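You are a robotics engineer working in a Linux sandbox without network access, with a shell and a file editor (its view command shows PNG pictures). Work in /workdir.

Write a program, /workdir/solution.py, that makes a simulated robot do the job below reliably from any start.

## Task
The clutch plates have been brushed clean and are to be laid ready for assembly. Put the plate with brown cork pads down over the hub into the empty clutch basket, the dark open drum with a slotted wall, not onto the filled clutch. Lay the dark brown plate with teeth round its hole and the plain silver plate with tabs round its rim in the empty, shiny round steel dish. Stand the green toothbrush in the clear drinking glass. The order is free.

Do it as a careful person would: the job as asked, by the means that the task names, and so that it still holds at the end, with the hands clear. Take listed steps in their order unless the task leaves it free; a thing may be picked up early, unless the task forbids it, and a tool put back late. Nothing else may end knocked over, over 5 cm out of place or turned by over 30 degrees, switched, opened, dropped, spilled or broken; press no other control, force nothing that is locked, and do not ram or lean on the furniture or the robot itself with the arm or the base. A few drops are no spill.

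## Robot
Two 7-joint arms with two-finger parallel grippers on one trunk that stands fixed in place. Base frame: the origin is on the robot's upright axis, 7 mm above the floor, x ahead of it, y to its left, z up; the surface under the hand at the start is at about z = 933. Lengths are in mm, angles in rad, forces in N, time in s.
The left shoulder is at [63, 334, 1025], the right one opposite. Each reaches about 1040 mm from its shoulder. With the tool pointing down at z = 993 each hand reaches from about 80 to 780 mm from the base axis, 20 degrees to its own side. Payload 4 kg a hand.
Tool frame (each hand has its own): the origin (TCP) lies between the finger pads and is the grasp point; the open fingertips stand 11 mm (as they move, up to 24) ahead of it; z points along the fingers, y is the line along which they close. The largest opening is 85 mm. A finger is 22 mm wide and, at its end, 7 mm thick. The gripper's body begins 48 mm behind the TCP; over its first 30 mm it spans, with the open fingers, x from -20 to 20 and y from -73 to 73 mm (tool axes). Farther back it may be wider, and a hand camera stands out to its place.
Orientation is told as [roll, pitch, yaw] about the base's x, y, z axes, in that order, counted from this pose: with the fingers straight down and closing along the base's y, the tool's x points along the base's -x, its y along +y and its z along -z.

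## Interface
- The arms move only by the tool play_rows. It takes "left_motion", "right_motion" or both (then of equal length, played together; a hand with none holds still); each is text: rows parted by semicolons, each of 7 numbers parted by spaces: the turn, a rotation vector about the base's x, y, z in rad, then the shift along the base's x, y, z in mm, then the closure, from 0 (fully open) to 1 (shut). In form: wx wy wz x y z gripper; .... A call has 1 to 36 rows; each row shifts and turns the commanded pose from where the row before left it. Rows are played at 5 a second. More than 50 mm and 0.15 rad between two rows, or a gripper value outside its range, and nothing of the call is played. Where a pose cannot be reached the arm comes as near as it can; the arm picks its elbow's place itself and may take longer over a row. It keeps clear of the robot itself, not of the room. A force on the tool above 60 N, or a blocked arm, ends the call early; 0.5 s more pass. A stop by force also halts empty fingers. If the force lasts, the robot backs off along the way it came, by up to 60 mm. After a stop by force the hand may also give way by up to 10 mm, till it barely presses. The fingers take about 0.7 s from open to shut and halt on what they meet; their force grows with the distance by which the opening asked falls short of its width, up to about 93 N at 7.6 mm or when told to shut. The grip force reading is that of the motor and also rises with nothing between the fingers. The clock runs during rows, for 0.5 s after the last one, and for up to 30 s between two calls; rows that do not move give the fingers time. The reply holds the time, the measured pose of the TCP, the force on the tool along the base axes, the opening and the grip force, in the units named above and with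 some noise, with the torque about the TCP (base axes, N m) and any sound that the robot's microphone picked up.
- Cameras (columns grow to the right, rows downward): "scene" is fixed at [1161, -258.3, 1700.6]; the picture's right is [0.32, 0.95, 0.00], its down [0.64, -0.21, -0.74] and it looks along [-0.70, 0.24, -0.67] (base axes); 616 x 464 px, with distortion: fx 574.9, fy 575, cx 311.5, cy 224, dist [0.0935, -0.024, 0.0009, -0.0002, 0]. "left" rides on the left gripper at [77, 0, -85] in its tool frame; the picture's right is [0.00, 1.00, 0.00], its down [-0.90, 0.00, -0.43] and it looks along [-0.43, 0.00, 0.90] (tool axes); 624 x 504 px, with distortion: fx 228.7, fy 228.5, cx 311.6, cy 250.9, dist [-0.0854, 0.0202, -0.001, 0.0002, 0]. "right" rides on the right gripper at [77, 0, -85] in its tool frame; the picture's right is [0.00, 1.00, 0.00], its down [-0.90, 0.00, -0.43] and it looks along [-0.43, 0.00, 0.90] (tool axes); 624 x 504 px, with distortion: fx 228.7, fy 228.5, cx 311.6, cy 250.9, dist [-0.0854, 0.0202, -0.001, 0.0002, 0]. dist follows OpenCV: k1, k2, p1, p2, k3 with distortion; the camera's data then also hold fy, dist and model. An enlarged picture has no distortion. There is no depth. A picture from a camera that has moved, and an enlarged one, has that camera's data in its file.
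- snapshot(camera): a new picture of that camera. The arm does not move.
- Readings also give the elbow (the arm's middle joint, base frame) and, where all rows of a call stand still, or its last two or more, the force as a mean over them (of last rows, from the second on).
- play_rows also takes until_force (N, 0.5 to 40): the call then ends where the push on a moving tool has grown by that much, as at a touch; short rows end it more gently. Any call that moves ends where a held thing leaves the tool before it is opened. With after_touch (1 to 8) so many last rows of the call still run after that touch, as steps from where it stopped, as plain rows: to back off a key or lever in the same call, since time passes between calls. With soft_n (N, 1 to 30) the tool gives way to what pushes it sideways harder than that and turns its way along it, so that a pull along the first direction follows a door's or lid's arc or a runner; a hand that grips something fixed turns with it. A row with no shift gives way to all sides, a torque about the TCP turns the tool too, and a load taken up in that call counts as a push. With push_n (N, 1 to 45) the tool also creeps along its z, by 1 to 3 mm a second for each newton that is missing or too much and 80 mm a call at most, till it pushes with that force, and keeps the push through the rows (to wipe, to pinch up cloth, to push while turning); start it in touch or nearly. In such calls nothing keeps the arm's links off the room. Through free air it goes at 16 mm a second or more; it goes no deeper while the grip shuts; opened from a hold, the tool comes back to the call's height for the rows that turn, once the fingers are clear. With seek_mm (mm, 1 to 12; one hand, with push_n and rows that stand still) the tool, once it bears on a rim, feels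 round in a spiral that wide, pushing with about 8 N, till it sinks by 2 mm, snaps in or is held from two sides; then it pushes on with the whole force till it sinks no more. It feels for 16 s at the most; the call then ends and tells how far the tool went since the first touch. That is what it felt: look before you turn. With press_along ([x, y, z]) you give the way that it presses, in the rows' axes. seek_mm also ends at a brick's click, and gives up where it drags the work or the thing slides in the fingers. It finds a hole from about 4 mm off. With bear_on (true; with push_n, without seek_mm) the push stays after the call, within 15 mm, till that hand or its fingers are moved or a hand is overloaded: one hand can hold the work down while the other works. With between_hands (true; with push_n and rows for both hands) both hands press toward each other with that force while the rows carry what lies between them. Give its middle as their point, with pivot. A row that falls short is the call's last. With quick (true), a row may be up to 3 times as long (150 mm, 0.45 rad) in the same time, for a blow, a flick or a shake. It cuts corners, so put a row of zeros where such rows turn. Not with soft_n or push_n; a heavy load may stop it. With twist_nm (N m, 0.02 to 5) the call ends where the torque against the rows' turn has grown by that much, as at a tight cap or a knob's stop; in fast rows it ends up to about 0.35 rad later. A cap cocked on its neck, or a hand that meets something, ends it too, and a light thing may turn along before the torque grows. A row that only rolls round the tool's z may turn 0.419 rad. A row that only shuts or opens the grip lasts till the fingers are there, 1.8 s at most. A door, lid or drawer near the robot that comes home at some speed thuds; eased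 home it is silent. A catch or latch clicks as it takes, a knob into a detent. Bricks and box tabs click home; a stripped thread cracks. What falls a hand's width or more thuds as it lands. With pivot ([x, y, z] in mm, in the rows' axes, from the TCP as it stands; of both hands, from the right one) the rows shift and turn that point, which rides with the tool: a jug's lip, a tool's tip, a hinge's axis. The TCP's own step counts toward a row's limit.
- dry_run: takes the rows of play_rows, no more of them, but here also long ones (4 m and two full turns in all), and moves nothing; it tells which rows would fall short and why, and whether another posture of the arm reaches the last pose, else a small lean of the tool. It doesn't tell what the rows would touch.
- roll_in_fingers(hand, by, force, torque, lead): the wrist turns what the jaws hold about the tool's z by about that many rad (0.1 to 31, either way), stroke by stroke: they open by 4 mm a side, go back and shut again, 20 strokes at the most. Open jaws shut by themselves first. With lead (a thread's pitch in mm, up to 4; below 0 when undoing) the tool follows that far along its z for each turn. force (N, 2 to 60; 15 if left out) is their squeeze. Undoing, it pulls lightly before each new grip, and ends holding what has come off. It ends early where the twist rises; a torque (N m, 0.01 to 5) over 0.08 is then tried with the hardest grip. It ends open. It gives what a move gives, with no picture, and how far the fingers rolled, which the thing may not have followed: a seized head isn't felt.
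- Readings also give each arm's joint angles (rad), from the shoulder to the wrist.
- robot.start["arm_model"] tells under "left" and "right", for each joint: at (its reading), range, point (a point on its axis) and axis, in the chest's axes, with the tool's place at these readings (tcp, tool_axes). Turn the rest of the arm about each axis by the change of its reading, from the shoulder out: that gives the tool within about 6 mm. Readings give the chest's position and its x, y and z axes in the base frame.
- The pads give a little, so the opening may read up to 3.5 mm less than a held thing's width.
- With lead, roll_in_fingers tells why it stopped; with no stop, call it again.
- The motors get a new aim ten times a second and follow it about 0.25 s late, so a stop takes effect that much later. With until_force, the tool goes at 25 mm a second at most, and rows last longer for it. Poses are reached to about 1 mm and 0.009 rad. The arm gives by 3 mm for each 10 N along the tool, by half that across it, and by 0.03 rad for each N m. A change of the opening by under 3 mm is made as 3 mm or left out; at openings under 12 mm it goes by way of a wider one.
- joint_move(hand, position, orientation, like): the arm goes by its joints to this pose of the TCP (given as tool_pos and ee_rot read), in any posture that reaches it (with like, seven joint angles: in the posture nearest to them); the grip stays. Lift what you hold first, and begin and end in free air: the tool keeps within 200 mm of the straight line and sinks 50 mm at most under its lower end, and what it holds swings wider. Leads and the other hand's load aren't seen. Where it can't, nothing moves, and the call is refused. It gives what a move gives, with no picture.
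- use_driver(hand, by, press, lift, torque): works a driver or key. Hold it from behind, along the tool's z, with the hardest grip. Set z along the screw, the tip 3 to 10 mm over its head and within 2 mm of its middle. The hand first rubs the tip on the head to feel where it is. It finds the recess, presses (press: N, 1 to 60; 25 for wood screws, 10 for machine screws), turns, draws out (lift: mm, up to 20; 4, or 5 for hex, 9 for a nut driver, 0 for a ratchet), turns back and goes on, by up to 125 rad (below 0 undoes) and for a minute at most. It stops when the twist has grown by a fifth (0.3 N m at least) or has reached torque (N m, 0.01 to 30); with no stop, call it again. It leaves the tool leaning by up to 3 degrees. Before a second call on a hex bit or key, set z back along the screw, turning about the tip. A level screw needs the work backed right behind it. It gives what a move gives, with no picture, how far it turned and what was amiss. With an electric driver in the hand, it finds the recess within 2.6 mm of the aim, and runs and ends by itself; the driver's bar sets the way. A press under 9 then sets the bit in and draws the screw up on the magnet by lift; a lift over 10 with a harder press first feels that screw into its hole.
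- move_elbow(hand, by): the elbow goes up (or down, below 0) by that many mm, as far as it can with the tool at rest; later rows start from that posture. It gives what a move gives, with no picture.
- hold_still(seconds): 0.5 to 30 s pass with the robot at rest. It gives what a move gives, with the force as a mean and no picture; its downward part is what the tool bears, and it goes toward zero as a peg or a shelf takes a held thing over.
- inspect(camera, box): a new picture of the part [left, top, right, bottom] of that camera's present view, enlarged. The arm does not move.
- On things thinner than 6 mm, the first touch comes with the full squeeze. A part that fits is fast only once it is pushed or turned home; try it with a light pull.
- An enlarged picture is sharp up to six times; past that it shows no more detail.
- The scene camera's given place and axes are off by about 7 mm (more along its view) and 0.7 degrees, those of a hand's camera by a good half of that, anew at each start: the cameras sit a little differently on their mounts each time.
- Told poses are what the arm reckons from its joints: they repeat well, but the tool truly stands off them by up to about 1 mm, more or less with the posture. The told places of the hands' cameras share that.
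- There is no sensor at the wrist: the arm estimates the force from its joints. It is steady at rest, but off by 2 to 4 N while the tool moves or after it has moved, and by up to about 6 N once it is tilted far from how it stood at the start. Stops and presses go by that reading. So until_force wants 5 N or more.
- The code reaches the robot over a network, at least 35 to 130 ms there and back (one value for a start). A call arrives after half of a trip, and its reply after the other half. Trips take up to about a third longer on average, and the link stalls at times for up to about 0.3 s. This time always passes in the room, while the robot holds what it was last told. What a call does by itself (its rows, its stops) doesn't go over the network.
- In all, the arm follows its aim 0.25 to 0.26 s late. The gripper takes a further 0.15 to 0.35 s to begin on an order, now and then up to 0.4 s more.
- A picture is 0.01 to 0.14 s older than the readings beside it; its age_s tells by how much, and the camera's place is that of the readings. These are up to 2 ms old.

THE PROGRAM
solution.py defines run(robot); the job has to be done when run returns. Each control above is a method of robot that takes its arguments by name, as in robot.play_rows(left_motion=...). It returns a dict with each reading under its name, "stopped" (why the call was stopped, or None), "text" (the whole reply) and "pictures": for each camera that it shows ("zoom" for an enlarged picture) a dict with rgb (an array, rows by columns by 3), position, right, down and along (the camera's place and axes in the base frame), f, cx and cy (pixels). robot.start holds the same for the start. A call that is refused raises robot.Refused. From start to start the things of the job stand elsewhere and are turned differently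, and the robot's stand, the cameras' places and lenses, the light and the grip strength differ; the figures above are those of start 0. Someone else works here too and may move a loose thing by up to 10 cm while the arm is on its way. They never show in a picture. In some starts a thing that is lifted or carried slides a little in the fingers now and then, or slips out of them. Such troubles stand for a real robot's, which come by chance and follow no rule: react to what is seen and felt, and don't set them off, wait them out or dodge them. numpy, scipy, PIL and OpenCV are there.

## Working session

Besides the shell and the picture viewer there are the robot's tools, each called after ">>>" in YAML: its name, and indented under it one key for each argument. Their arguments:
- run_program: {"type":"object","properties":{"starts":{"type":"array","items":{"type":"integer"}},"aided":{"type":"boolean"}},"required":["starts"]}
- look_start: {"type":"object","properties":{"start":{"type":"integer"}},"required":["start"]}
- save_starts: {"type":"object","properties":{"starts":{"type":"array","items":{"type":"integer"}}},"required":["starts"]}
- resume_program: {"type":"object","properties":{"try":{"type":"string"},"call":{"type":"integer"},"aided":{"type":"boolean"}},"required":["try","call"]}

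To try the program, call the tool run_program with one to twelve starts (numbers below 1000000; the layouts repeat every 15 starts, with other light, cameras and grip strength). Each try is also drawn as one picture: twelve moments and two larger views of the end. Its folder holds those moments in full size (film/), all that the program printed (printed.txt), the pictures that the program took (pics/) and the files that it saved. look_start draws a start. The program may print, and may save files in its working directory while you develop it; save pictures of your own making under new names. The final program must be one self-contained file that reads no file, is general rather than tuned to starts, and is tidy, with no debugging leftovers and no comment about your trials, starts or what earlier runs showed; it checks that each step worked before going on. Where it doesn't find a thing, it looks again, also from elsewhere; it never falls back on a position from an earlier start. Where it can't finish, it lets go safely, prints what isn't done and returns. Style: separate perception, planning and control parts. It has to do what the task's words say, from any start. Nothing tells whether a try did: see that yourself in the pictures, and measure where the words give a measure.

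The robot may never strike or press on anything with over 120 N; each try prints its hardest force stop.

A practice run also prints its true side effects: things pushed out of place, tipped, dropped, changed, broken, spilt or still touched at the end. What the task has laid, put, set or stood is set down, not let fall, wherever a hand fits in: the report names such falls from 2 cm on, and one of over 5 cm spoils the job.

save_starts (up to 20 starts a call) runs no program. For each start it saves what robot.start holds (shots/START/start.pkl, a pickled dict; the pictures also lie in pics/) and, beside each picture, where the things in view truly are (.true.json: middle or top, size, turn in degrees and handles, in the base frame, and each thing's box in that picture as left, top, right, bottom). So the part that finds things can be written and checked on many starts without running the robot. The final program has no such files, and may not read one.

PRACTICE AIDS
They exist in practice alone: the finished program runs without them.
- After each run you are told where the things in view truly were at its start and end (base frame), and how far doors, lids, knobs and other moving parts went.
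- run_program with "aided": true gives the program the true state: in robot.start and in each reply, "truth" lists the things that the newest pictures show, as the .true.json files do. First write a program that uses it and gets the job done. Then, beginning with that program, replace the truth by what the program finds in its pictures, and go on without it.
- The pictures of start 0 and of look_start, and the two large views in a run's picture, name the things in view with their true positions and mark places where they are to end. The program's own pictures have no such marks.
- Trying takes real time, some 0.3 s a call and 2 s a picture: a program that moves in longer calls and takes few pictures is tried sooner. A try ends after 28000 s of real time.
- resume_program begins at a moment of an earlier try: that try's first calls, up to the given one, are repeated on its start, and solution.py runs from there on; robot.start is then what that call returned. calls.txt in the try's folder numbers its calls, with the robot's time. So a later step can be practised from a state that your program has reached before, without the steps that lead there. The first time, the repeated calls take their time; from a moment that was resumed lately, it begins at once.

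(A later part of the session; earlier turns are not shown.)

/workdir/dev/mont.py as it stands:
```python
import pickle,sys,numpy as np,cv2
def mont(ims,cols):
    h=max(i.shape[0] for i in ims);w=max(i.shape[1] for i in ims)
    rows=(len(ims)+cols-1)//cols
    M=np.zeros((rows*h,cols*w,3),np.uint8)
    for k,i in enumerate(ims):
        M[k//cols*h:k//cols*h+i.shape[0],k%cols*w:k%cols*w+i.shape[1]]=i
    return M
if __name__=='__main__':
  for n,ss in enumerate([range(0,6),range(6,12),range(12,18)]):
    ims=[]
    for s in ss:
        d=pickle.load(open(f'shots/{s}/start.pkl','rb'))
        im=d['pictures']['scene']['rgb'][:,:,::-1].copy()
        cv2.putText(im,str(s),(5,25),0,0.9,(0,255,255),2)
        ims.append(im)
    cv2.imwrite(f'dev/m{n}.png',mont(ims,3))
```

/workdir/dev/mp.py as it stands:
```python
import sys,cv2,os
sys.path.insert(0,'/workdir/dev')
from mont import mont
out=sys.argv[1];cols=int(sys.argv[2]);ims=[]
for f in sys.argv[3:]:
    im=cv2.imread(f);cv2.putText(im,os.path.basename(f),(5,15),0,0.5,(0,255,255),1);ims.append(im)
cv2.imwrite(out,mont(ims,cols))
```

>>> run_program:
  starts: [0,1,3]
  aided: true

```text
start 0: the program ran to its end; ended at 225 s after 133 calls; force stops 0; side effects: none; picture: runs/008_start0/film.png
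truly, at the start (base frame, mm): cork-lined clutch plate middle [695.0, 202.0, 935.0], turned 35.0 degrees; clutch basket top [562.0, 66.0, 936.0], turned -94.0 degrees; toothed clutch plate middle [477.0, -128.0, 979.0], turned -94.0 degrees; steel parts dish middle [718.0, 15.0, 954.0], turned -94.0 degrees; tabbed clutch plate middle [515.0, 242.0, 984.0], turned -94.0 degrees; green toothbrush middle [382.0, 206.0, 940.0], turned 118.0 degrees; tumbler middle [475.0, -292.0, 979.0], turned 57.0 degrees; wood offcut middle [477.0, -128.0, 955.0], turned -4.0 degrees; wood offcut middle [545.0, 248.0, 958.0], turned -94.0 degrees; empty clutch basket middle [562.0, 66.0, 958.0], turned -94.0 degrees
truly, at the end (base frame, mm): cork-lined clutch plate middle [695.0, 202.0, 935.0], turned 35.0 degrees; clutch basket top [562.0, 66.0, 936.0], turned -94.0 degrees; toothed clutch plate middle [477.0, -128.0, 979.0], turned -94.0 degrees; steel parts dish middle [718.0, 15.0, 954.0], turned -94.0 degrees; tabbed clutch plate middle [525.0, 274.0, 984.0], turned -87.0 degrees; green toothbrush middle [382.0, 206.0, 940.0], turned 118.0 degrees; tumbler middle [475.0, -292.0, 979.0], turned 57.0 degrees; wood offcut middle [548.0, 250.0, 958.0], turned -96.0 degrees; empty clutch basket middle [562.0, 66.0, 958.0], turned -94.0 degrees; oiling brush middle [531.0, -598.0, 940.0], turned 86.0 degrees; wood offcut middle [477.0, -128.0, 955.0], turned -4.0 degrees
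tabbed ang 56 pitch -33 xo 0 ask 16 dz 0.0 push 0 OK  touch 0.1 rise -0.1  gap 21.2 f 44 Fz 3.3  >> z1057.0 gap 14.8 f 0 Fz 1.6 | [519, 266, 984] tilt 0 yaw -86 STOP-left
tabbed ang 56 pitch -33 xo 0 ask 14 dz 0.0 push 0 no  touch 0.0 rise 1.5  gap 13.9 f 0 Fz 5.5  >> z1025.9 gap 13.9 f 0 Fz -1.2 | [519, 267, 984] tilt 0 yaw -86
tabbed ang 56 pitch -33 xo 0 ask 0 dz 0.0 push 0 no  touch 0.1 rise 1.4  gap 0.0 f 83 Fz 5.3  >> z1017.1 gap 0.0 f 74 Fz -0.7 | [522, 271, 984] tilt 0 yaw -86 STOP-left
tabbed ang 56 pitch -33 xo 0 ask 15 dz 0.5 push 0 no  touch -0.1 rise 1.7  gap 14.8 f 0 Fz 4.5  >> z1027.4 gap 14.8 f 0 Fz -1.2 | [521, 271, 984] tilt 0 yaw -86
tabbed ang 56 pitch -45 xo 0 ask 16 dz 0.0 push 0 no  touch 0.1 rise 1.5  gap 16.0 f 0 Fz 4.8  >> z1025.4 gap 16.0 f 0 Fz -1.2 | [521, 270, 984] tilt 0 yaw -86
tabbed ang 56 pitch -45 xo 0 ask 14 dz 0.0 push 0 no  touch 0.1 rise 1.3  gap 13.9 f 0 Fz 5.3  >> z1025.1 gap 13.9 f 0 Fz 0.3 | [522, 271, 984] tilt 0 yaw -86
tabbed ang 56 pitch -45 xo 0 ask 0 dz 0.0 push 0 no  touch -0.1 rise 1.9  gap 0.0 f 82 Fz 4.5  >> z1015.0 gap 0.0 f 73 Fz -0.5 | [524, 273, 984] tilt 0 yaw -86 STOP-left
tabbed ang 56 pitch -45 xo 0 ask 15 dz 0.5 push 0 no  touch -0.1 rise 1.8  gap 14.8 f 0 Fz 3.8  >> z1025.9 gap 14.8 f 0 Fz 2.4 | [524, 274, 984] tilt 0 yaw -86
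tabbed ang 56 pitch -55 xo 0 ask 16 dz 0.0 push 0 OK  touch 0.3 rise -0.1  gap 21.2 f 44 Fz 0.9  >> z1023.7 gap 21.2 f 44 Fz -1.3 | [523, 274, 1001] tilt 0 yaw -87
tabbed ang 56 pitch -55 xo 0 ask 14 dz 0.0 push 0 OK  touch 0.2 rise 0.0  gap 21.2 f 61 Fz 5.4  >> z1022.5 gap 21.2 f 62 Fz 2.2 | [524, 275, 1000] tilt 1 yaw -87
tabbed ang 56 pitch -55 xo 0 ask 0 dz 0.0 push 0 OK  touch 0.4 rise 0.1  gap 21.2 f 92 Fz 3.0  >> z1023.7 gap 21.2 f 92 Fz 1.1 | [524, 274, 1001] tilt 0 yaw -87
tabbed ang 56 pitch -55 xo 0 ask 15 dz 0.5 push 0 OK  touch -0.0 rise 0.2  gap 21.2 f 52 Fz 1.3  >> z1024.2 gap 21.2 f 52 Fz 1.3 | [524, 274, 1002] tilt 0 yaw -87

start 1: the program ran to its end; ended at 268 s after 144 calls; force stops 0; side effects: none; picture: runs/008_start1/film.png
truly, at the start (base frame, mm): cork-lined clutch plate middle [704.0, 329.0, 944.0], turned 168.0 degrees; clutch basket top [580.0, 99.0, 945.0], turned -89.0 degrees; toothed clutch plate middle [514.0, -103.0, 988.0], turned -89.0 degrees; steel parts dish middle [741.0, 62.0, 963.0], turned -89.0 degrees; tabbed clutch plate middle [517.0, 269.0, 993.0], turned -89.0 degrees; green toothbrush middle [357.0, 147.0, 950.0], turned -115.0 degrees; tumbler middle [453.0, -457.0, 988.0], turned -118.0 degrees; wood offcut middle [514.0, -103.0, 965.0], turned 1.0 degrees; empty clutch basket middle [580.0, 99.0, 967.0], turned -89.0 degrees
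truly, at the end (base frame, mm): cork-lined clutch plate middle [704.0, 329.0, 944.0], turned 168.0 degrees; clutch basket top [580.0, 99.0, 945.0], turned -89.0 degrees; toothed clutch plate middle [520.0, -98.0, 988.0], turned -97.0 degrees; steel parts dish middle [741.0, 62.0, 963.0], turned -89.0 degrees; tabbed clutch plate middle [517.0, 269.0, 993.0], turned -89.0 degrees; green toothbrush middle [357.0, 147.0, 950.0], turned -115.0 degrees; tumbler middle [453.0, -458.0, 988.0], turned -117.0 degrees; wood offcut middle [522.0, -103.0, 965.0], turned 2.0 degrees; empty clutch basket middle [580.0, 99.0, 967.0], turned -89.0 degrees; hardwood board middle [770.0, -146.0, 948.0], turned -89.0 degrees; red rag middle [792.0, -116.0, 959.0], its own corners [[655.0, -81.0, 955.0], [732.0, -210.0, 955.0], [910.0, -192.0, 955.0], [805.0, -17.0, 954.0]], 54% lying open; white carrier bag middle [756.0, -310.0, 954.0]; wood offcut middle [546.0, 278.0, 967.0], turned -89.0 degrees
 push 0 no  touch 0.6 rise 0.5  gap 24.0 f 19 Fz 3.2  >> z1031.1 gap 18.5 f 0 Fz -2.3 | [517, -102, 988] tilt 0 yaw -88 STOP-left
toothe ang -37 pitch 33 xo 0 ask 18 dz 0.0 push 0 OK  touch 0.7 rise 0.0  gap 21.6 f 20 Fz 3.8  >> z1030.3 gap 21.6 f 20 Fz -0.2 | [517, -101, 1005] tilt 0 yaw -88
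toothe ang -30 pitch 33 xo 0 ask 0 dz 0.0 push 0 no  touch 0.8 rise 1.6  gap 0.0 f 34 Fz 0.9  >> z1020.6 gap 0.0 f 35 Fz -1.8 | [520, -100, 988] tilt 0 yaw -87 STOP-left
toothe ang -90 pitch 33 xo 0 ask 19 dz 0.0 push 0 OK  touch 0.2 rise 0.1  gap 25.3 f 34 Fz 2.9  >> z1030.2 gap 25.3 f 34 Fz 0.6 | [520, -100, 1005] tilt 0 yaw -88
toothe ang -30 pitch 45 xo 0 ask 20 dz 0.0 push 0 OK  touch 0.9 rise 0.1  gap 21.6 f 16 Fz 2.6  >> z1028.9 gap 21.6 f 21 Fz -0.3 | [520, -103, 1004] tilt 0 yaw -89
toothe ang -37 pitch 45 xo 0 ask 18 dz 0.0 push 0 OK  touch 0.9 rise -0.1  gap 22.0 f 20 Fz 1.5  >> z1029.6 gap 22.0 f 20 Fz -1.0 | [518, -101, 1005] tilt 0 yaw -89
toothe ang -30 pitch 45 xo 0 ask 0 dz 0.0 push 0 no  touch 0.8 rise 1.6  gap 0.0 f 34 Fz 0.8  >> z1020.3 gap 0.0 f 36 Fz -1.6 | [519, -93, 988] tilt 0 yaw -94 STOP-left
toothe ang -90 pitch 45 xo 0 ask 19 dz 0.0 push 0 no  touch 0.4 rise 1.5  gap 18.7 f 0 Fz 2.8  >> z1029.5 gap 18.7 f 0 Fz -1.6 | [519, -92, 988] tilt 0 yaw -94
toothe ang -30 pitch 55 xo 0 ask 20 dz 0.0 push 0 OK  touch 0.8 rise -0.2  gap 25.5 f 27 Fz 3.2  >> z1028.5 gap 25.5 f 26 Fz -0.7 | [519, -93, 1006] tilt 0 yaw -94
toothe ang -37 pitch 55 xo 0 ask 18 dz 0.0 push 0 OK  touch 0.7 rise 0.3  gap 21.6 f 16 Fz 4.1  >> z1028.1 gap 21.6 f 20 Fz -0.1 | [521, -97, 1006] tilt 0 yaw -99
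toothe ang -30 pitch 55 xo 0 ask 0 dz 0.0 push 0 OK  touch 0.5 rise 0.5  gap 21.6 f 44 Fz 2.1  >> z1027.4 gap 21.6 f 44 Fz -0.5 | [525, -99, 1005] tilt 0 yaw -98
!! row 2 (row 2: joint 6, 7 at its end (1 is at the shoulder); short by 1.0 mm and 0.105 rad)
!! row 1 (row 1: joint 6, 7 at its end (1 is at the shoulder); short by 2.0 mm and 0.122 rad)
!! row 1 (row 1: joint 6, 7 at its end (1 is at the shoulder); short by 2.0 mm and 0.122 rad)
!! row 1 (row 1: joint 6, 7 at its end (1 is at the shoulder); short by 2.0 mm and 0.122 rad)
!! row 1 (row 1: joint 6, 7 at its end (1 is at the shoulder); short by 2.0 mm and 0.122 rad)
!! row 1 (row 1: joint 6, 7 at its end (1 is at the shoulder); short by 2.0 mm and 0.087 rad)
toothe ang -90 pitch 55 xo 0 ask 19 dz 0.0 push 0 no  touch 17.9 rise -0.2  gap 18.7 f 0 Fz 0.7  >> z1042.4 gap 18.7 f 0 Fz -1.6 | [520, -98, 988] tilt 0 yaw -97

start 3: the program ran to its end; ended at 86 s after 67 calls; force stops 0; side effects: none; picture: runs/008_start3/film.png
truly, at the start (base frame, mm): cork-lined clutch plate middle [674.0, 333.0, 935.0], turned -158.0 degrees; clutch basket top [545.0, 104.0, 936.0], turned -90.0 degrees; toothed clutch plate middle [473.0, -96.0, 979.0], turned -90.0 degrees; steel parts dish middle [704.0, 62.0, 954.0], turned -90.0 degrees; tabbed clutch plate middle [486.0, 276.0, 984.0], turned -90.0 degrees; green toothbrush middle [332.0, 159.0, 940.0], turned -101.0 degrees; tumbler middle [343.0, -286.0, 979.0], turned 171.0 degrees; wood offcut middle [473.0, -96.0, 956.0], turned 0.0 degrees; empty clutch basket middle [545.0, 104.0, 959.0], turned -90.0 degrees
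truly, at the end (base frame, mm): cork-lined clutch plate middle [674.0, 333.0, 935.0], turned -158.0 degrees; clutch basket top [545.0, 104.0, 936.0], turned -90.0 degrees; toothed clutch plate middle [473.0, -96.0, 979.0], turned -90.0 degrees; steel parts dish middle [704.0, 62.0, 954.0], turned -90.0 degrees; tabbed clutch plate middle [486.0, 276.0, 984.0], turned -90.0 degrees; green toothbrush middle [332.0, 159.0, 940.0], turned -101.0 degrees; tumbler middle [343.0, -286.0, 979.0], turned 171.0 degrees; wood offcut middle [473.0, -96.0, 956.0], turned 0.0 degrees; empty clutch basket middle [545.0, 104.0, 959.0], turned -90.0 degrees; hardwood board middle [727.0, -146.0, 939.0], turned -90.0 degrees; red rag middle [750.0, -117.0, 950.0], its own corners [[615.0, -80.0, 946.0], [688.0, -209.0, 946.0], [867.0, -196.0, 945.0], [766.0, -18.0, 946.0]], 53% lying open; white carrier bag middle [709.0, -309.0, 945.0]; wood offcut middle [516.0, 284.0, 958.0], turned -90.0 degrees; oiling brush middle [558.0, -561.0, 941.0], turned 90.0 degrees
cork-l ang 112 pitch -45 xo 0 ask 14 dz 0.0 push 0 no  touch 3.3 rise 0.1 gap 13.7 f 0 Fz 2.1 
{'name': 'empty clutch basket', 'centre': [545.0, 104.0, 959.0], 'size': [107.0, 108.0, 52.0], 'yaw': -90.0, 'tilt': 0, 'foot_top_z': [933.0, 985.0]}
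z1015.4 gap 13.7 f 0 Fz 1.0 | [674, 333, 935] tilt 0 yaw -158
0 tip height 46.56339469282682 z1004.1 gap 13.7 f 0 Fz 3.4 | [674, 333, 935] tilt 0 yaw -158 STOP [545.0, 104.0, 959.0]
1.5 tip height 46.66339469282684 z1004.2 gap 13.7 f 0 Fz 2.4 | [674, 333, 935] tilt 0 yaw -158 STOP [545.0, 104.0, 959.0]
3 tip height 46.56339469282682 z1004.1 gap 13.7 f 0 Fz 2.7 | [674, 333, 935] tilt 0 yaw -158 STOP [545.0, 104.0, 959.0]
4.5 tip height 46.76339469282675 z1004.3 gap 13.7 f 0 Fz 1.7 | [674, 333, 935] tilt 0 yaw -158 STOP [545.0, 104.0, 959.0]
6 tip height 46.36339469282677 z1003.9 gap 13.7 f 0 Fz 2.1 | [674, 333, 935] tilt 0 yaw -158 STOP [545.0, 104.0, 959.0]
2 tip height 46.76339469282675 z1004.3 gap 13.7 f 0 Fz 1.6 | [674, 333, 935] tilt 0 yaw -158 STOP [545.0, 104.0, 959.0]
z1004.4 gap 24.9 f 0 Fz 1.7 | [674, 333, 935] tilt 0 yaw -158
z1044.1 gap 24.9 f 0 Fz 0.5 | [674, 333, 935] tilt 0 yaw -158
```

```bash
cd /workdir; for D in $(ls -d runs/* | tail -3); do echo $D; cut -c1-190 $D/printed.txt; done;  python3 dev/mp.py dev/a.png 3 $(ls $D/pics/*_zoom.png | sed -n '1,2p;5,6p;12,13p')
```

```text
runs/008_start0
tabbed ang 56 pitch -33 xo 0 ask 16 dz 0.0 push 0 OK  touch 0.1 rise -0.1  gap 21.2 f 44 Fz 3.3  >> z1057.0 gap 14.8 f 0 Fz 1.6 | [519, 266, 984] tilt 0 yaw -86 STOP-left
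tabbed ang 56 pitch -33 xo 0 ask 14 dz 0.0 push 0 no  touch 0.0 rise 1.5  gap 13.9 f 0 Fz 5.5  >> z1025.9 gap 13.9 f 0 Fz -1.2 | [519, 267, 984] tilt 0 yaw -86
tabbed ang 56 pitch -33 xo 0 ask 0 dz 0.0 push 0 no  touch 0.1 rise 1.4  gap 0.0 f 83 Fz 5.3  >> z1017.1 gap 0.0 f 74 Fz -0.7 | [522, 271, 984] tilt 0 yaw -86 STOP-left
tabbed ang 56 pitch -33 xo 0 ask 15 dz 0.5 push 0 no  touch -0.1 rise 1.7  gap 14.8 f 0 Fz 4.5  >> z1027.4 gap 14.8 f 0 Fz -1.2 | [521, 271, 984] tilt 0 yaw -86
tabbed ang 56 pitch -45 xo 0 ask 16 dz 0.0 push 0 no  touch 0.1 rise 1.5  gap 16.0 f 0 Fz 4.8  >> z1025.4 gap 16.0 f 0 Fz -1.2 | [521, 270, 984] tilt 0 yaw -86
tabbed ang 56 pitch -45 xo 0 ask 14 dz 0.0 push 0 no  touch 0.1 rise 1.3  gap 13.9 f 0 Fz 5.3  >> z1025.1 gap 13.9 f 0 Fz 0.3 | [522, 271, 984] tilt 0 yaw -86
tabbed ang 56 pitch -45 xo 0 ask 0 dz 0.0 push 0 no  touch -0.1 rise 1.9  gap 0.0 f 82 Fz 4.5  >> z1015.0 gap 0.0 f 73 Fz -0.5 | [524, 273, 984] tilt 0 yaw -86 STOP-left
tabbed ang 56 pitch -45 xo 0 ask 15 dz 0.5 push 0 no  touch -0.1 rise 1.8  gap 14.8 f 0 Fz 3.8  >> z1025.9 gap 14.8 f 0 Fz 2.4 | [524, 274, 984] tilt 0 yaw -86
tabbed ang 56 pitch -55 xo 0 ask 16 dz 0.0 push 0 OK  touch 0.3 rise -0.1  gap 21.2 f 44 Fz 0.9  >> z1023.7 gap 21.2 f 44 Fz -1.3 | [523, 274, 1001] tilt 0 yaw -87
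tabbed ang 56 pitch -55 xo 0 ask 14 dz 0.0 push 0 OK  touch 0.2 rise 0.0  gap 21.2 f 61 Fz 5.4  >> z1022.5 gap 21.2 f 62 Fz 2.2 | [524, 275, 1000] tilt 1 yaw -87
tabbed ang 56 pitch -55 xo 0 ask 0 dz 0.0 push 0 OK  touch 0.4 rise 0.1  gap 21.2 f 92 Fz 3.0  >> z1023.7 gap 21.2 f 92 Fz 1.1 | [524, 274, 1001] tilt 0 yaw -87
tabbed ang 56 pitch -55 xo 0 ask 15 dz 0.5 push 0 OK  touch -0.0 rise 0.2  gap 21.2 f 52 Fz 1.3  >> z1024.2 gap 21.2 f 52 Fz 1.3 | [524, 274, 1002] tilt 0 yaw -87
runs/008_start1
toothe ang -30 pitch 33 xo 0 ask 20 dz 0.0 push 0 no  touch 0.6 rise 0.5  gap 24.0 f 19 Fz 3.2  >> z1031.1 gap 18.5 f 0 Fz -2.3 | [517, -102, 988] tilt 0 yaw -88 STOP-left
toothe ang -37 pitch 33 xo 0 ask 18 dz 0.0 push 0 OK  touch 0.7 rise 0.0  gap 21.6 f 20 Fz 3.8  >> z1030.3 gap 21.6 f 20 Fz -0.2 | [517, -101, 1005] tilt 0 yaw -88
toothe ang -30 pitch 33 xo 0 ask 0 dz 0.0 push 0 no  touch 0.8 rise 1.6  gap 0.0 f 34 Fz 0.9  >> z1020.6 gap 0.0 f 35 Fz -1.8 | [520, -100, 988] tilt 0 yaw -87 STOP-left
toothe ang -90 pitch 33 xo 0 ask 19 dz 0.0 push 0 OK  touch 0.2 rise 0.1  gap 25.3 f 34 Fz 2.9  >> z1030.2 gap 25.3 f 34 Fz 0.6 | [520, -100, 1005] tilt 0 yaw -88
toothe ang -30 pitch 45 xo 0 ask 20 dz 0.0 push 0 OK  touch 0.9 rise 0.1  gap 21.6 f 16 Fz 2.6  >> z1028.9 gap 21.6 f 21 Fz -0.3 | [520, -103, 1004] tilt 0 yaw -89
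toothe ang -37 pitch 45 xo 0 ask 18 dz 0.0 push 0 OK  touch 0.9 rise -0.1  gap 22.0 f 20 Fz 1.5  >> z1029.6 gap 22.0 f 20 Fz -1.0 | [518, -101, 1005] tilt 0 yaw -89
toothe ang -30 pitch 45 xo 0 ask 0 dz 0.0 push 0 no  touch 0.8 rise 1.6  gap 0.0 f 34 Fz 0.8  >> z1020.3 gap 0.0 f 36 Fz -1.6 | [519, -93, 988] tilt 0 yaw -94 STOP-left
toothe ang -90 pitch 45 xo 0 ask 19 dz 0.0 push 0 no  touch 0.4 rise 1.5  gap 18.7 f 0 Fz 2.8  >> z1029.5 gap 18.7 f 0 Fz -1.6 | [519, -92, 988] tilt 0 yaw -94
toothe ang -30 pitch 55 xo 0 ask 20 dz 0.0 push 0 OK  touch 0.8 rise -0.2  gap 25.5 f 27 Fz 3.2  >> z1028.5 gap 25.5 f 26 Fz -0.7 | [519, -93, 1006] tilt 0 yaw -94
toothe ang -37 pitch 55 xo 0 ask 18 dz 0.0 push 0 OK  touch 0.7 rise 0.3  gap 21.6 f 16 Fz 4.1  >> z1028.1 gap 21.6 f 20 Fz -0.1 | [521, -97, 1006] tilt 0 yaw -99
toothe ang -30 pitch 55 xo 0 ask 0 dz 0.0 push 0 OK  touch 0.5 rise 0.5  gap 21.6 f 44 Fz 2.1  >> z1027.4 gap 21.6 f 44 Fz -0.5 | [525, -99, 1005] tilt 0 yaw -98
!! row 2 (row 2: joint 6, 7 at its end (1 is at the shoulder); short by 1.0 mm and 0.105 rad)
!! row 1 (row 1: joint 6, 7 at its end (1 is at the shoulder); short by 2.0 mm and 0.122 rad)
!! row 1 (row 1: joint 6, 7 at its end (1 is at the shoulder); short by 2.0 mm and 0.122 rad)
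!! row 1 (row 1: joint 6, 7 at its end (1 is at the shoulder); short by 2.0 mm and 0.122 rad)
!! row 1 (row 1: joint 6, 7 at its end (1 is at the shoulder); short by 2.0 mm and 0.122 rad)
!! row 1 (row 1: joint 6, 7 at its end (1 is at the shoulder); short by 2.0 mm and 0.087 rad)
toothe ang -90 pitch 55 xo 0 ask 19 dz 0.0 push 0 no  touch 17.9 rise -0.2  gap 18.7 f 0 Fz 0.7  >> z1042.4 gap 18.7 f 0 Fz -1.6 | [520, -98, 988] tilt 0 yaw -97
runs/008_start3
cork-l ang 112 pitch -45 xo 0 ask 14 dz 0.0 push 0 no  touch 3.3 rise 0.1 gap 13.7 f 0 Fz 2.1 
{'name': 'empty clutch basket', 'centre': [545.0, 104.0, 959.0], 'size': [107.0, 108.0, 52.0], 'yaw': -90.0, 'tilt': 0, 'foot_top_z': [933.0, 985.0]}
z1015.4 gap 13.7 f 0 Fz 1.0 | [674, 333, 935] tilt 0 yaw -158
0 tip height 46.56339469282682 z1004.1 gap 13.7 f 0 Fz 3.4 | [674, 333, 935] tilt 0 yaw -158 STOP [545.0, 104.0, 959.0]
1.5 tip height 46.66339469282684 z1004.2 gap 13.7 f 0 Fz 2.4 | [674, 333, 935] tilt 0 yaw -158 STOP [545.0, 104.0, 959.0]
3 tip height 46.56339469282682 z1004.1 gap 13.7 f 0 Fz 2.7 | [674, 333, 935] tilt 0 yaw -158 STOP [545.0, 104.0, 959.0]
4.5 tip height 46.76339469282675 z1004.3 gap 13.7 f 0 Fz 1.7 | [674, 333, 935] tilt 0 yaw -158 STOP [545.0, 104.0, 959.0]
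6 tip height 46.36339469282677 z1003.9 gap 13.7 f 0 Fz 2.1 | [674, 333, 935] tilt 0 yaw -158 STOP [545.0, 104.0, 959.0]
2 tip height 46.76339469282675 z1004.3 gap 13.7 f 0 Fz 1.6 | [674, 333, 935] tilt 0 yaw -158 STOP [545.0, 104.0, 959.0]
z1004.4 gap 24.9 f 0 Fz 1.7 | [674, 333, 935] tilt 0 yaw -158
z1044.1 gap 24.9 f 0 Fz 0.5 | [674, 333, 935] tilt 0 yaw -158
```

View /workdir/dev/a.png

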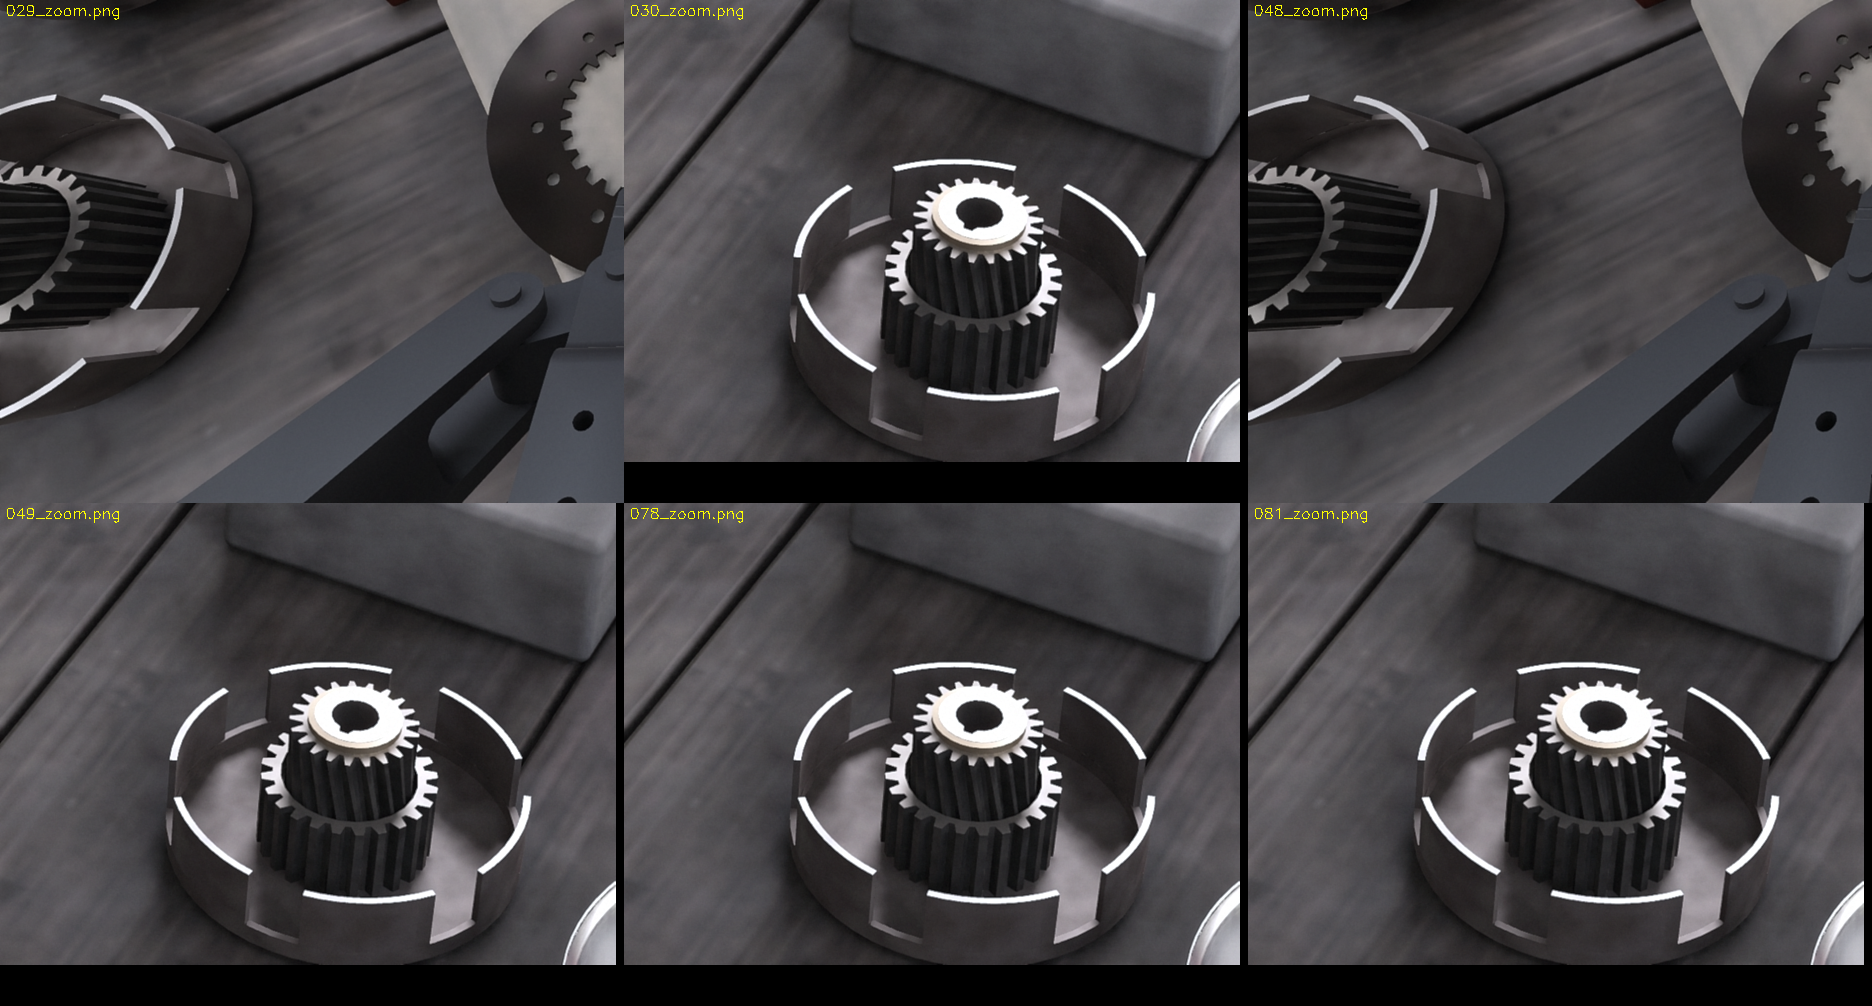

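```bash
cd /workdir; ls; ls dev runs shots | head -100; cat dev/lib.py
```

```text
dev
pics
runs
shots
solution.py
start0
dev:
a.png
b.png
base.py
lib.py
m0.png
m1.png
m2.png
meas.py
mont.py
mp.py

runs:
002_start0
003_start0
004_start0
005_start0
006_start0
007_start0
008_start0
008_start1
008_start3

shots:
0
1
10
11
12
13
14
15
16
17
18
19
2
3
4
5
6
7
8
9
import numpy as np, pickle, cv2
from scipy.spatial.transform import Rotation

UP = np.array([0.0, 0.0, 1.0])
DOWN_FRAME = np.diag([-1.0, 1.0, -1.0])

def unit(v):
    v = np.asarray(v, float)
    return v / np.maximum(np.linalg.norm(v, axis=-1, keepdims=True), 1e-9)
def heading(angle):
    angle = np.asarray(angle, float)
    return np.stack([np.cos(angle), np.sin(angle), np.zeros_like(angle)], -1)
def wrap(angle, period=2 * np.pi):
    return (angle + period / 2) % period - period / 2
def turn(vector):
    return Rotation.from_rotvec(vector).as_matrix()
def turn_vector(matrix):
    return Rotation.from_matrix(matrix).as_rotvec()
def swing(a, b):
    axis = np.cross(a, b)
    return unit(axis) * np.arctan2(np.linalg.norm(axis), np.dot(a, b))
class Pose:
    def __init__(self, p, R=None):
        self.p = np.array(p, float)
        self.R = np.eye(3) if R is None else np.array(R, float)
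    def moved(self, shift): return Pose(self.p + shift, self.R)
    def raised(self, dz): return self.moved(UP * dz)
    def turned(self, vector, about):
        R = turn(vector)
        return Pose(about + R @ (self.p - about), R @ self.R)
    def world(self, points): return np.asarray(points, float) @ self.R.T + self.p
    def local(self, points): return (np.asarray(points, float) - self.p) @ self.R
    def inverse(self): return Pose(-self.p @ self.R, self.R.T)
    def __matmul__(self, other): return Pose(self.world(other.p), self.R @ other.R)
class Reach:
    def __init__(self, start, hand):
        m = start["arm_model"][hand]
        pt = np.array(m["point"])
        self.shoulder = np.array([pt[0][0], pt[0][1], pt[1][2]]) + start["chest position"]
        self.upper = np.linalg.norm(pt[3] - pt[1]); self.fore = np.linalg.norm(pt[5] - pt[3]); self.hand = np.linalg.norm(m["tcp"] - pt[5])
    def joints(self, pose):
        z = pose.R[:, 2]
        w = pose.p - self.hand * z - self.shoulder
        d = np.linalg.norm(w); e = w / d
        c = np.clip((d * d + self.fore ** 2 - self.upper ** 2) / (2 * d * self.fore), -1, 1)
        f = c * e - np.sqrt(1 - c * c) * unit(UP - e * e[2])
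        a = unit(np.cross(z, f)); y = pose.R[:, 1]
        return d, np.arccos(np.clip(f @ z, -1, 1)), np.arctan2(np.cross(a, y) @ z, a @ y)
def tip(gap): return np.interp(gap,[0,12,23,34,42,59,85],[23.4,23.8,23.7,22.8,21.8,18.7,11.4])
class Arm:
    def __init__(s,robot,hand):
        s.robot=robot;s.hand=hand;s.reach=Reach(robot.start,hand);s.read(robot.start);s.aim=s.pose;s.ask=min(85,s.gap)
    def read(s,r):
        h=s.hand;s.last=r
        s.pose=Pose(r[h+'_tool_pos'],Rotation.from_euler('xyz',r[h+'_ee_rot']).as_matrix()@DOWN_FRAME)
        s.gap=r[h+'_finger_gap'];s.f=r[h+'_finger_force'];s.F=np.array(r[h+'_force'])
    def path(s,a,b,step,ang):
        sw=swing(a.R[:,2],b.R[:,2]);sp=turn_vector((turn(sw)@a.R).T@b.R)[2]
        want=s.reach.joints(b)[2]-s.reach.joints(a)[2]
        sp+=2*np.pi*np.round((want-sp)/(2*np.pi))
        n=int(max(1,np.ceil(np.linalg.norm(b.p-a.p)/step),np.ceil(np.hypot(np.linalg.norm(sw),sp)/ang)))
        return [Pose(a.p+(b.p-a.p)*t,turn(sw*t)@a.R@turn(UP*sp*t)) for t in np.arange(1,n+1)/n]
    def play(s,poses,gaps,**kw):
        for i in range(0,len(poses),36):
            rows=[]
            for q,g in zip(poses[i:i+36],gaps[i:i+36]):
                rows.append(' '.join('%.5f'%x for x in [*turn_vector(q.R@s.aim.R.T),*(q.p-s.aim.p),1-g/85]));s.aim=q;s.ask=g
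            r=s.robot.play_rows(**{s.hand+'_motion':';'.join(rows)},**kw);s.read(r)
            short=[k for k in r if 'out of reach' in k]
            if short: print('!!',r[short[0]])
            if r['stopped'] or short or 'push_n' in kw: s.aim=s.pose;return r
        return r
    def go(s,b=None,gap=None,step=45,ang=0.14,wait=0,**kw):
        b=b or s.aim
        ps=s.path(s.aim,b,step,ang)+[b]*wait
        return s.play(ps,[s.ask if gap is None else gap]*len(ps),**kw)
    def fine(s,b,**kw):
        s.go(b,**kw)
        for i in range(3):
            if np.linalg.norm(s.pose.p-b.p)<0.5 and np.linalg.norm(turn_vector(s.pose.R@b.R.T))<0.006: break
            s.aim=s.pose;s.go(b)
    def up(s,dz,**kw): return s.go(s.aim.raised(dz),**kw)
def frame(x,z=(0,0,-1)):
    z=unit(z);x=np.array(x,float);x=unit(x-z*(x@z));return np.stack([x,np.cross(z,x),z],1)
def U(deg): return heading(np.radians(deg))
def rv(ax,deg): return turn(np.array(ax,float)*np.radians(deg))
N=[0]
def save(r,name):
    pickle.dump(dict(r),open('%03d_%s.pkl'%(N[0],name),'wb'));N[0]+=1
def proj(c,P):
    P=np.atleast_2d(P)-c['position'];z=P@c['along'];x=P@c['right']/z;y=P@c['down']/z
    k=c.get('dist',[0]*5)
    r2=x*x+y*y;f=1+k[0]*r2+k[1]*r2*r2+k[4]*r2**3
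    return np.stack([c['cx']+c['f']*(x*f+2*k[2]*x*y+k[3]*(r2+2*x*x)),c['cy']+c.get('fy',c['f'])*(y*f+k[2]*(r2+2*y*y)+2*k[3]*x*y)],-1)
def zoom(robot,cam,c,P,rad,name):
    u=proj(c,P)[0];d=(np.array(P)-c['position'])@c['along'];h=rad*c['f']/d
    H,W=c['rgb'].shape[:2]
    try: r=robot.inspect(camera=cam,box=[int(max(0,u[0]-h)),int(max(0,u[1]-h)),int(min(W,u[0]+h)),int(min(H,u[1]+h))]);save(r,name);return r
    except robot.Refused as e: print(e)
def hzoom(A,P,rad,name):
    st=A.robot.start;c=dict(st['pictures'][A.hand]);T=A.pose@Pose(st[A.hand+'_tool_pos'],Rotation.from_euler('xyz',st[A.hand+'_ee_rot']).as_matrix()@DOWN_FRAME).inverse()
    c['position']=T.world(c['position'])
    for k in ('right','down','along'): c[k]=T.R@c[k]
    return zoom(A.robot,A.hand,c,P,rad,name)
def szoom(robot,P,rad,name): return zoom(robot,'scene',robot.start['pictures']['scene'],P,rad,name)
def truth(r,name):
    for o in r['truth']:
        if o['name']==name: return o
def st(A,name):
    o=truth(A.last,name);r=A.last
    return 'z%.1f gap %.1f f %.0f Fz %.1f | %s tilt %s yaw %d'%(A.pose.p[2],A.gap,A.f,A.F[2],[int(v) for v in o['centre']],o['tilt'],o['yaw'])+(' STOP'+('-left' if 'left the' in r['stopped'] else '') if r['stopped'] else '')
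CK='cork-lined clutch plate';TB='tabbed clutch plate';TO='toothed clutch plate';BK='empty clutch basket';DI='steel parts dish';BR='green toothbrush';GL='tumbler'
def ringpose(c,ang,rm,pitch=0,xo=0,flip=1,gap=23):
    """c: centre of underside. pitch>0: tip towards +tangent. xo: radial line ahead of the low corner"""
    u=U(ang);t=np.cross(UP,u);th=np.radians(pitch)
    z=-UP*np.cos(th)+t*np.sin(th);R=frame(t*flip,z)
    if pitch==0: low=R@[0,0,tip(gap)];xo=0
    else: low=min((R@np.array([x,0,tip(gap)]) for x in (-11,11)),key=lambda v:v[2])
    return Pose(np.array(c,float)+u*rm-low-t*np.sign(pitch)*xo,R)
def grab(A,name,z,ang,rm,pitch,xo,g0,g1,flip=1,dz=0,push=0):
    o=truth(A.last,name);P=ringpose(o['centre'][:2]+[z],ang,rm,pitch,xo,flip,g0)
    A.go(P.raised(14),gap=g0);A.fine(P.raised(5))
    A.go(P.raised(-8),step=1.5,until_force=6);T=A.pose;z0=T.p[2]-P.p[2]
    if dz: A.up(dz)
    if push:
        A.go(wait=2,push_n=push,press_along=[0,0,-1]);A.go(gap=g1,wait=2,push_n=push,press_along=[0,0,-1])
    else: A.go(gap=g1,wait=2)
    s=st(A,name);rise=A.pose.p[2]-T.p[2]-(tip(A.gap)-tip(g0))*np.cos(np.radians(pitch))
    A.up(18,step=3)
    ok=truth(A.last,name)['centre'][2]>z+4
    return ok,T,'%s ang %d pitch %d xo %d ask %d dz %.1f push %d %s touch %.1f rise %.1f %s'%(name[:6],ang,pitch,xo,g1,dz,push,'OK ' if ok else 'no ',z0,rise,s.split('|')[0][7:])
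def trial(A,name,z,ang,rm,pitch,xo,g0,g1,flip=1,dz=0,push=0):
    ok,T,s=grab(A,name,z,ang,rm,pitch,xo,g0,g1,flip,dz,push);s2=st(A,name)
    if ok:
        a=A.aim;A.go(a.raised(60).turned(UP*0.5,a.p));A.read(A.robot.hold_still(seconds=10));A.go(a);s2=st(A,name)
        A.go(T.raised(-3),step=4,until_force=6)
    print(s,'>>',s2)
    A.go(gap=g0,wait=1);A.aim=A.pose;A.go(T.raised(14))
```

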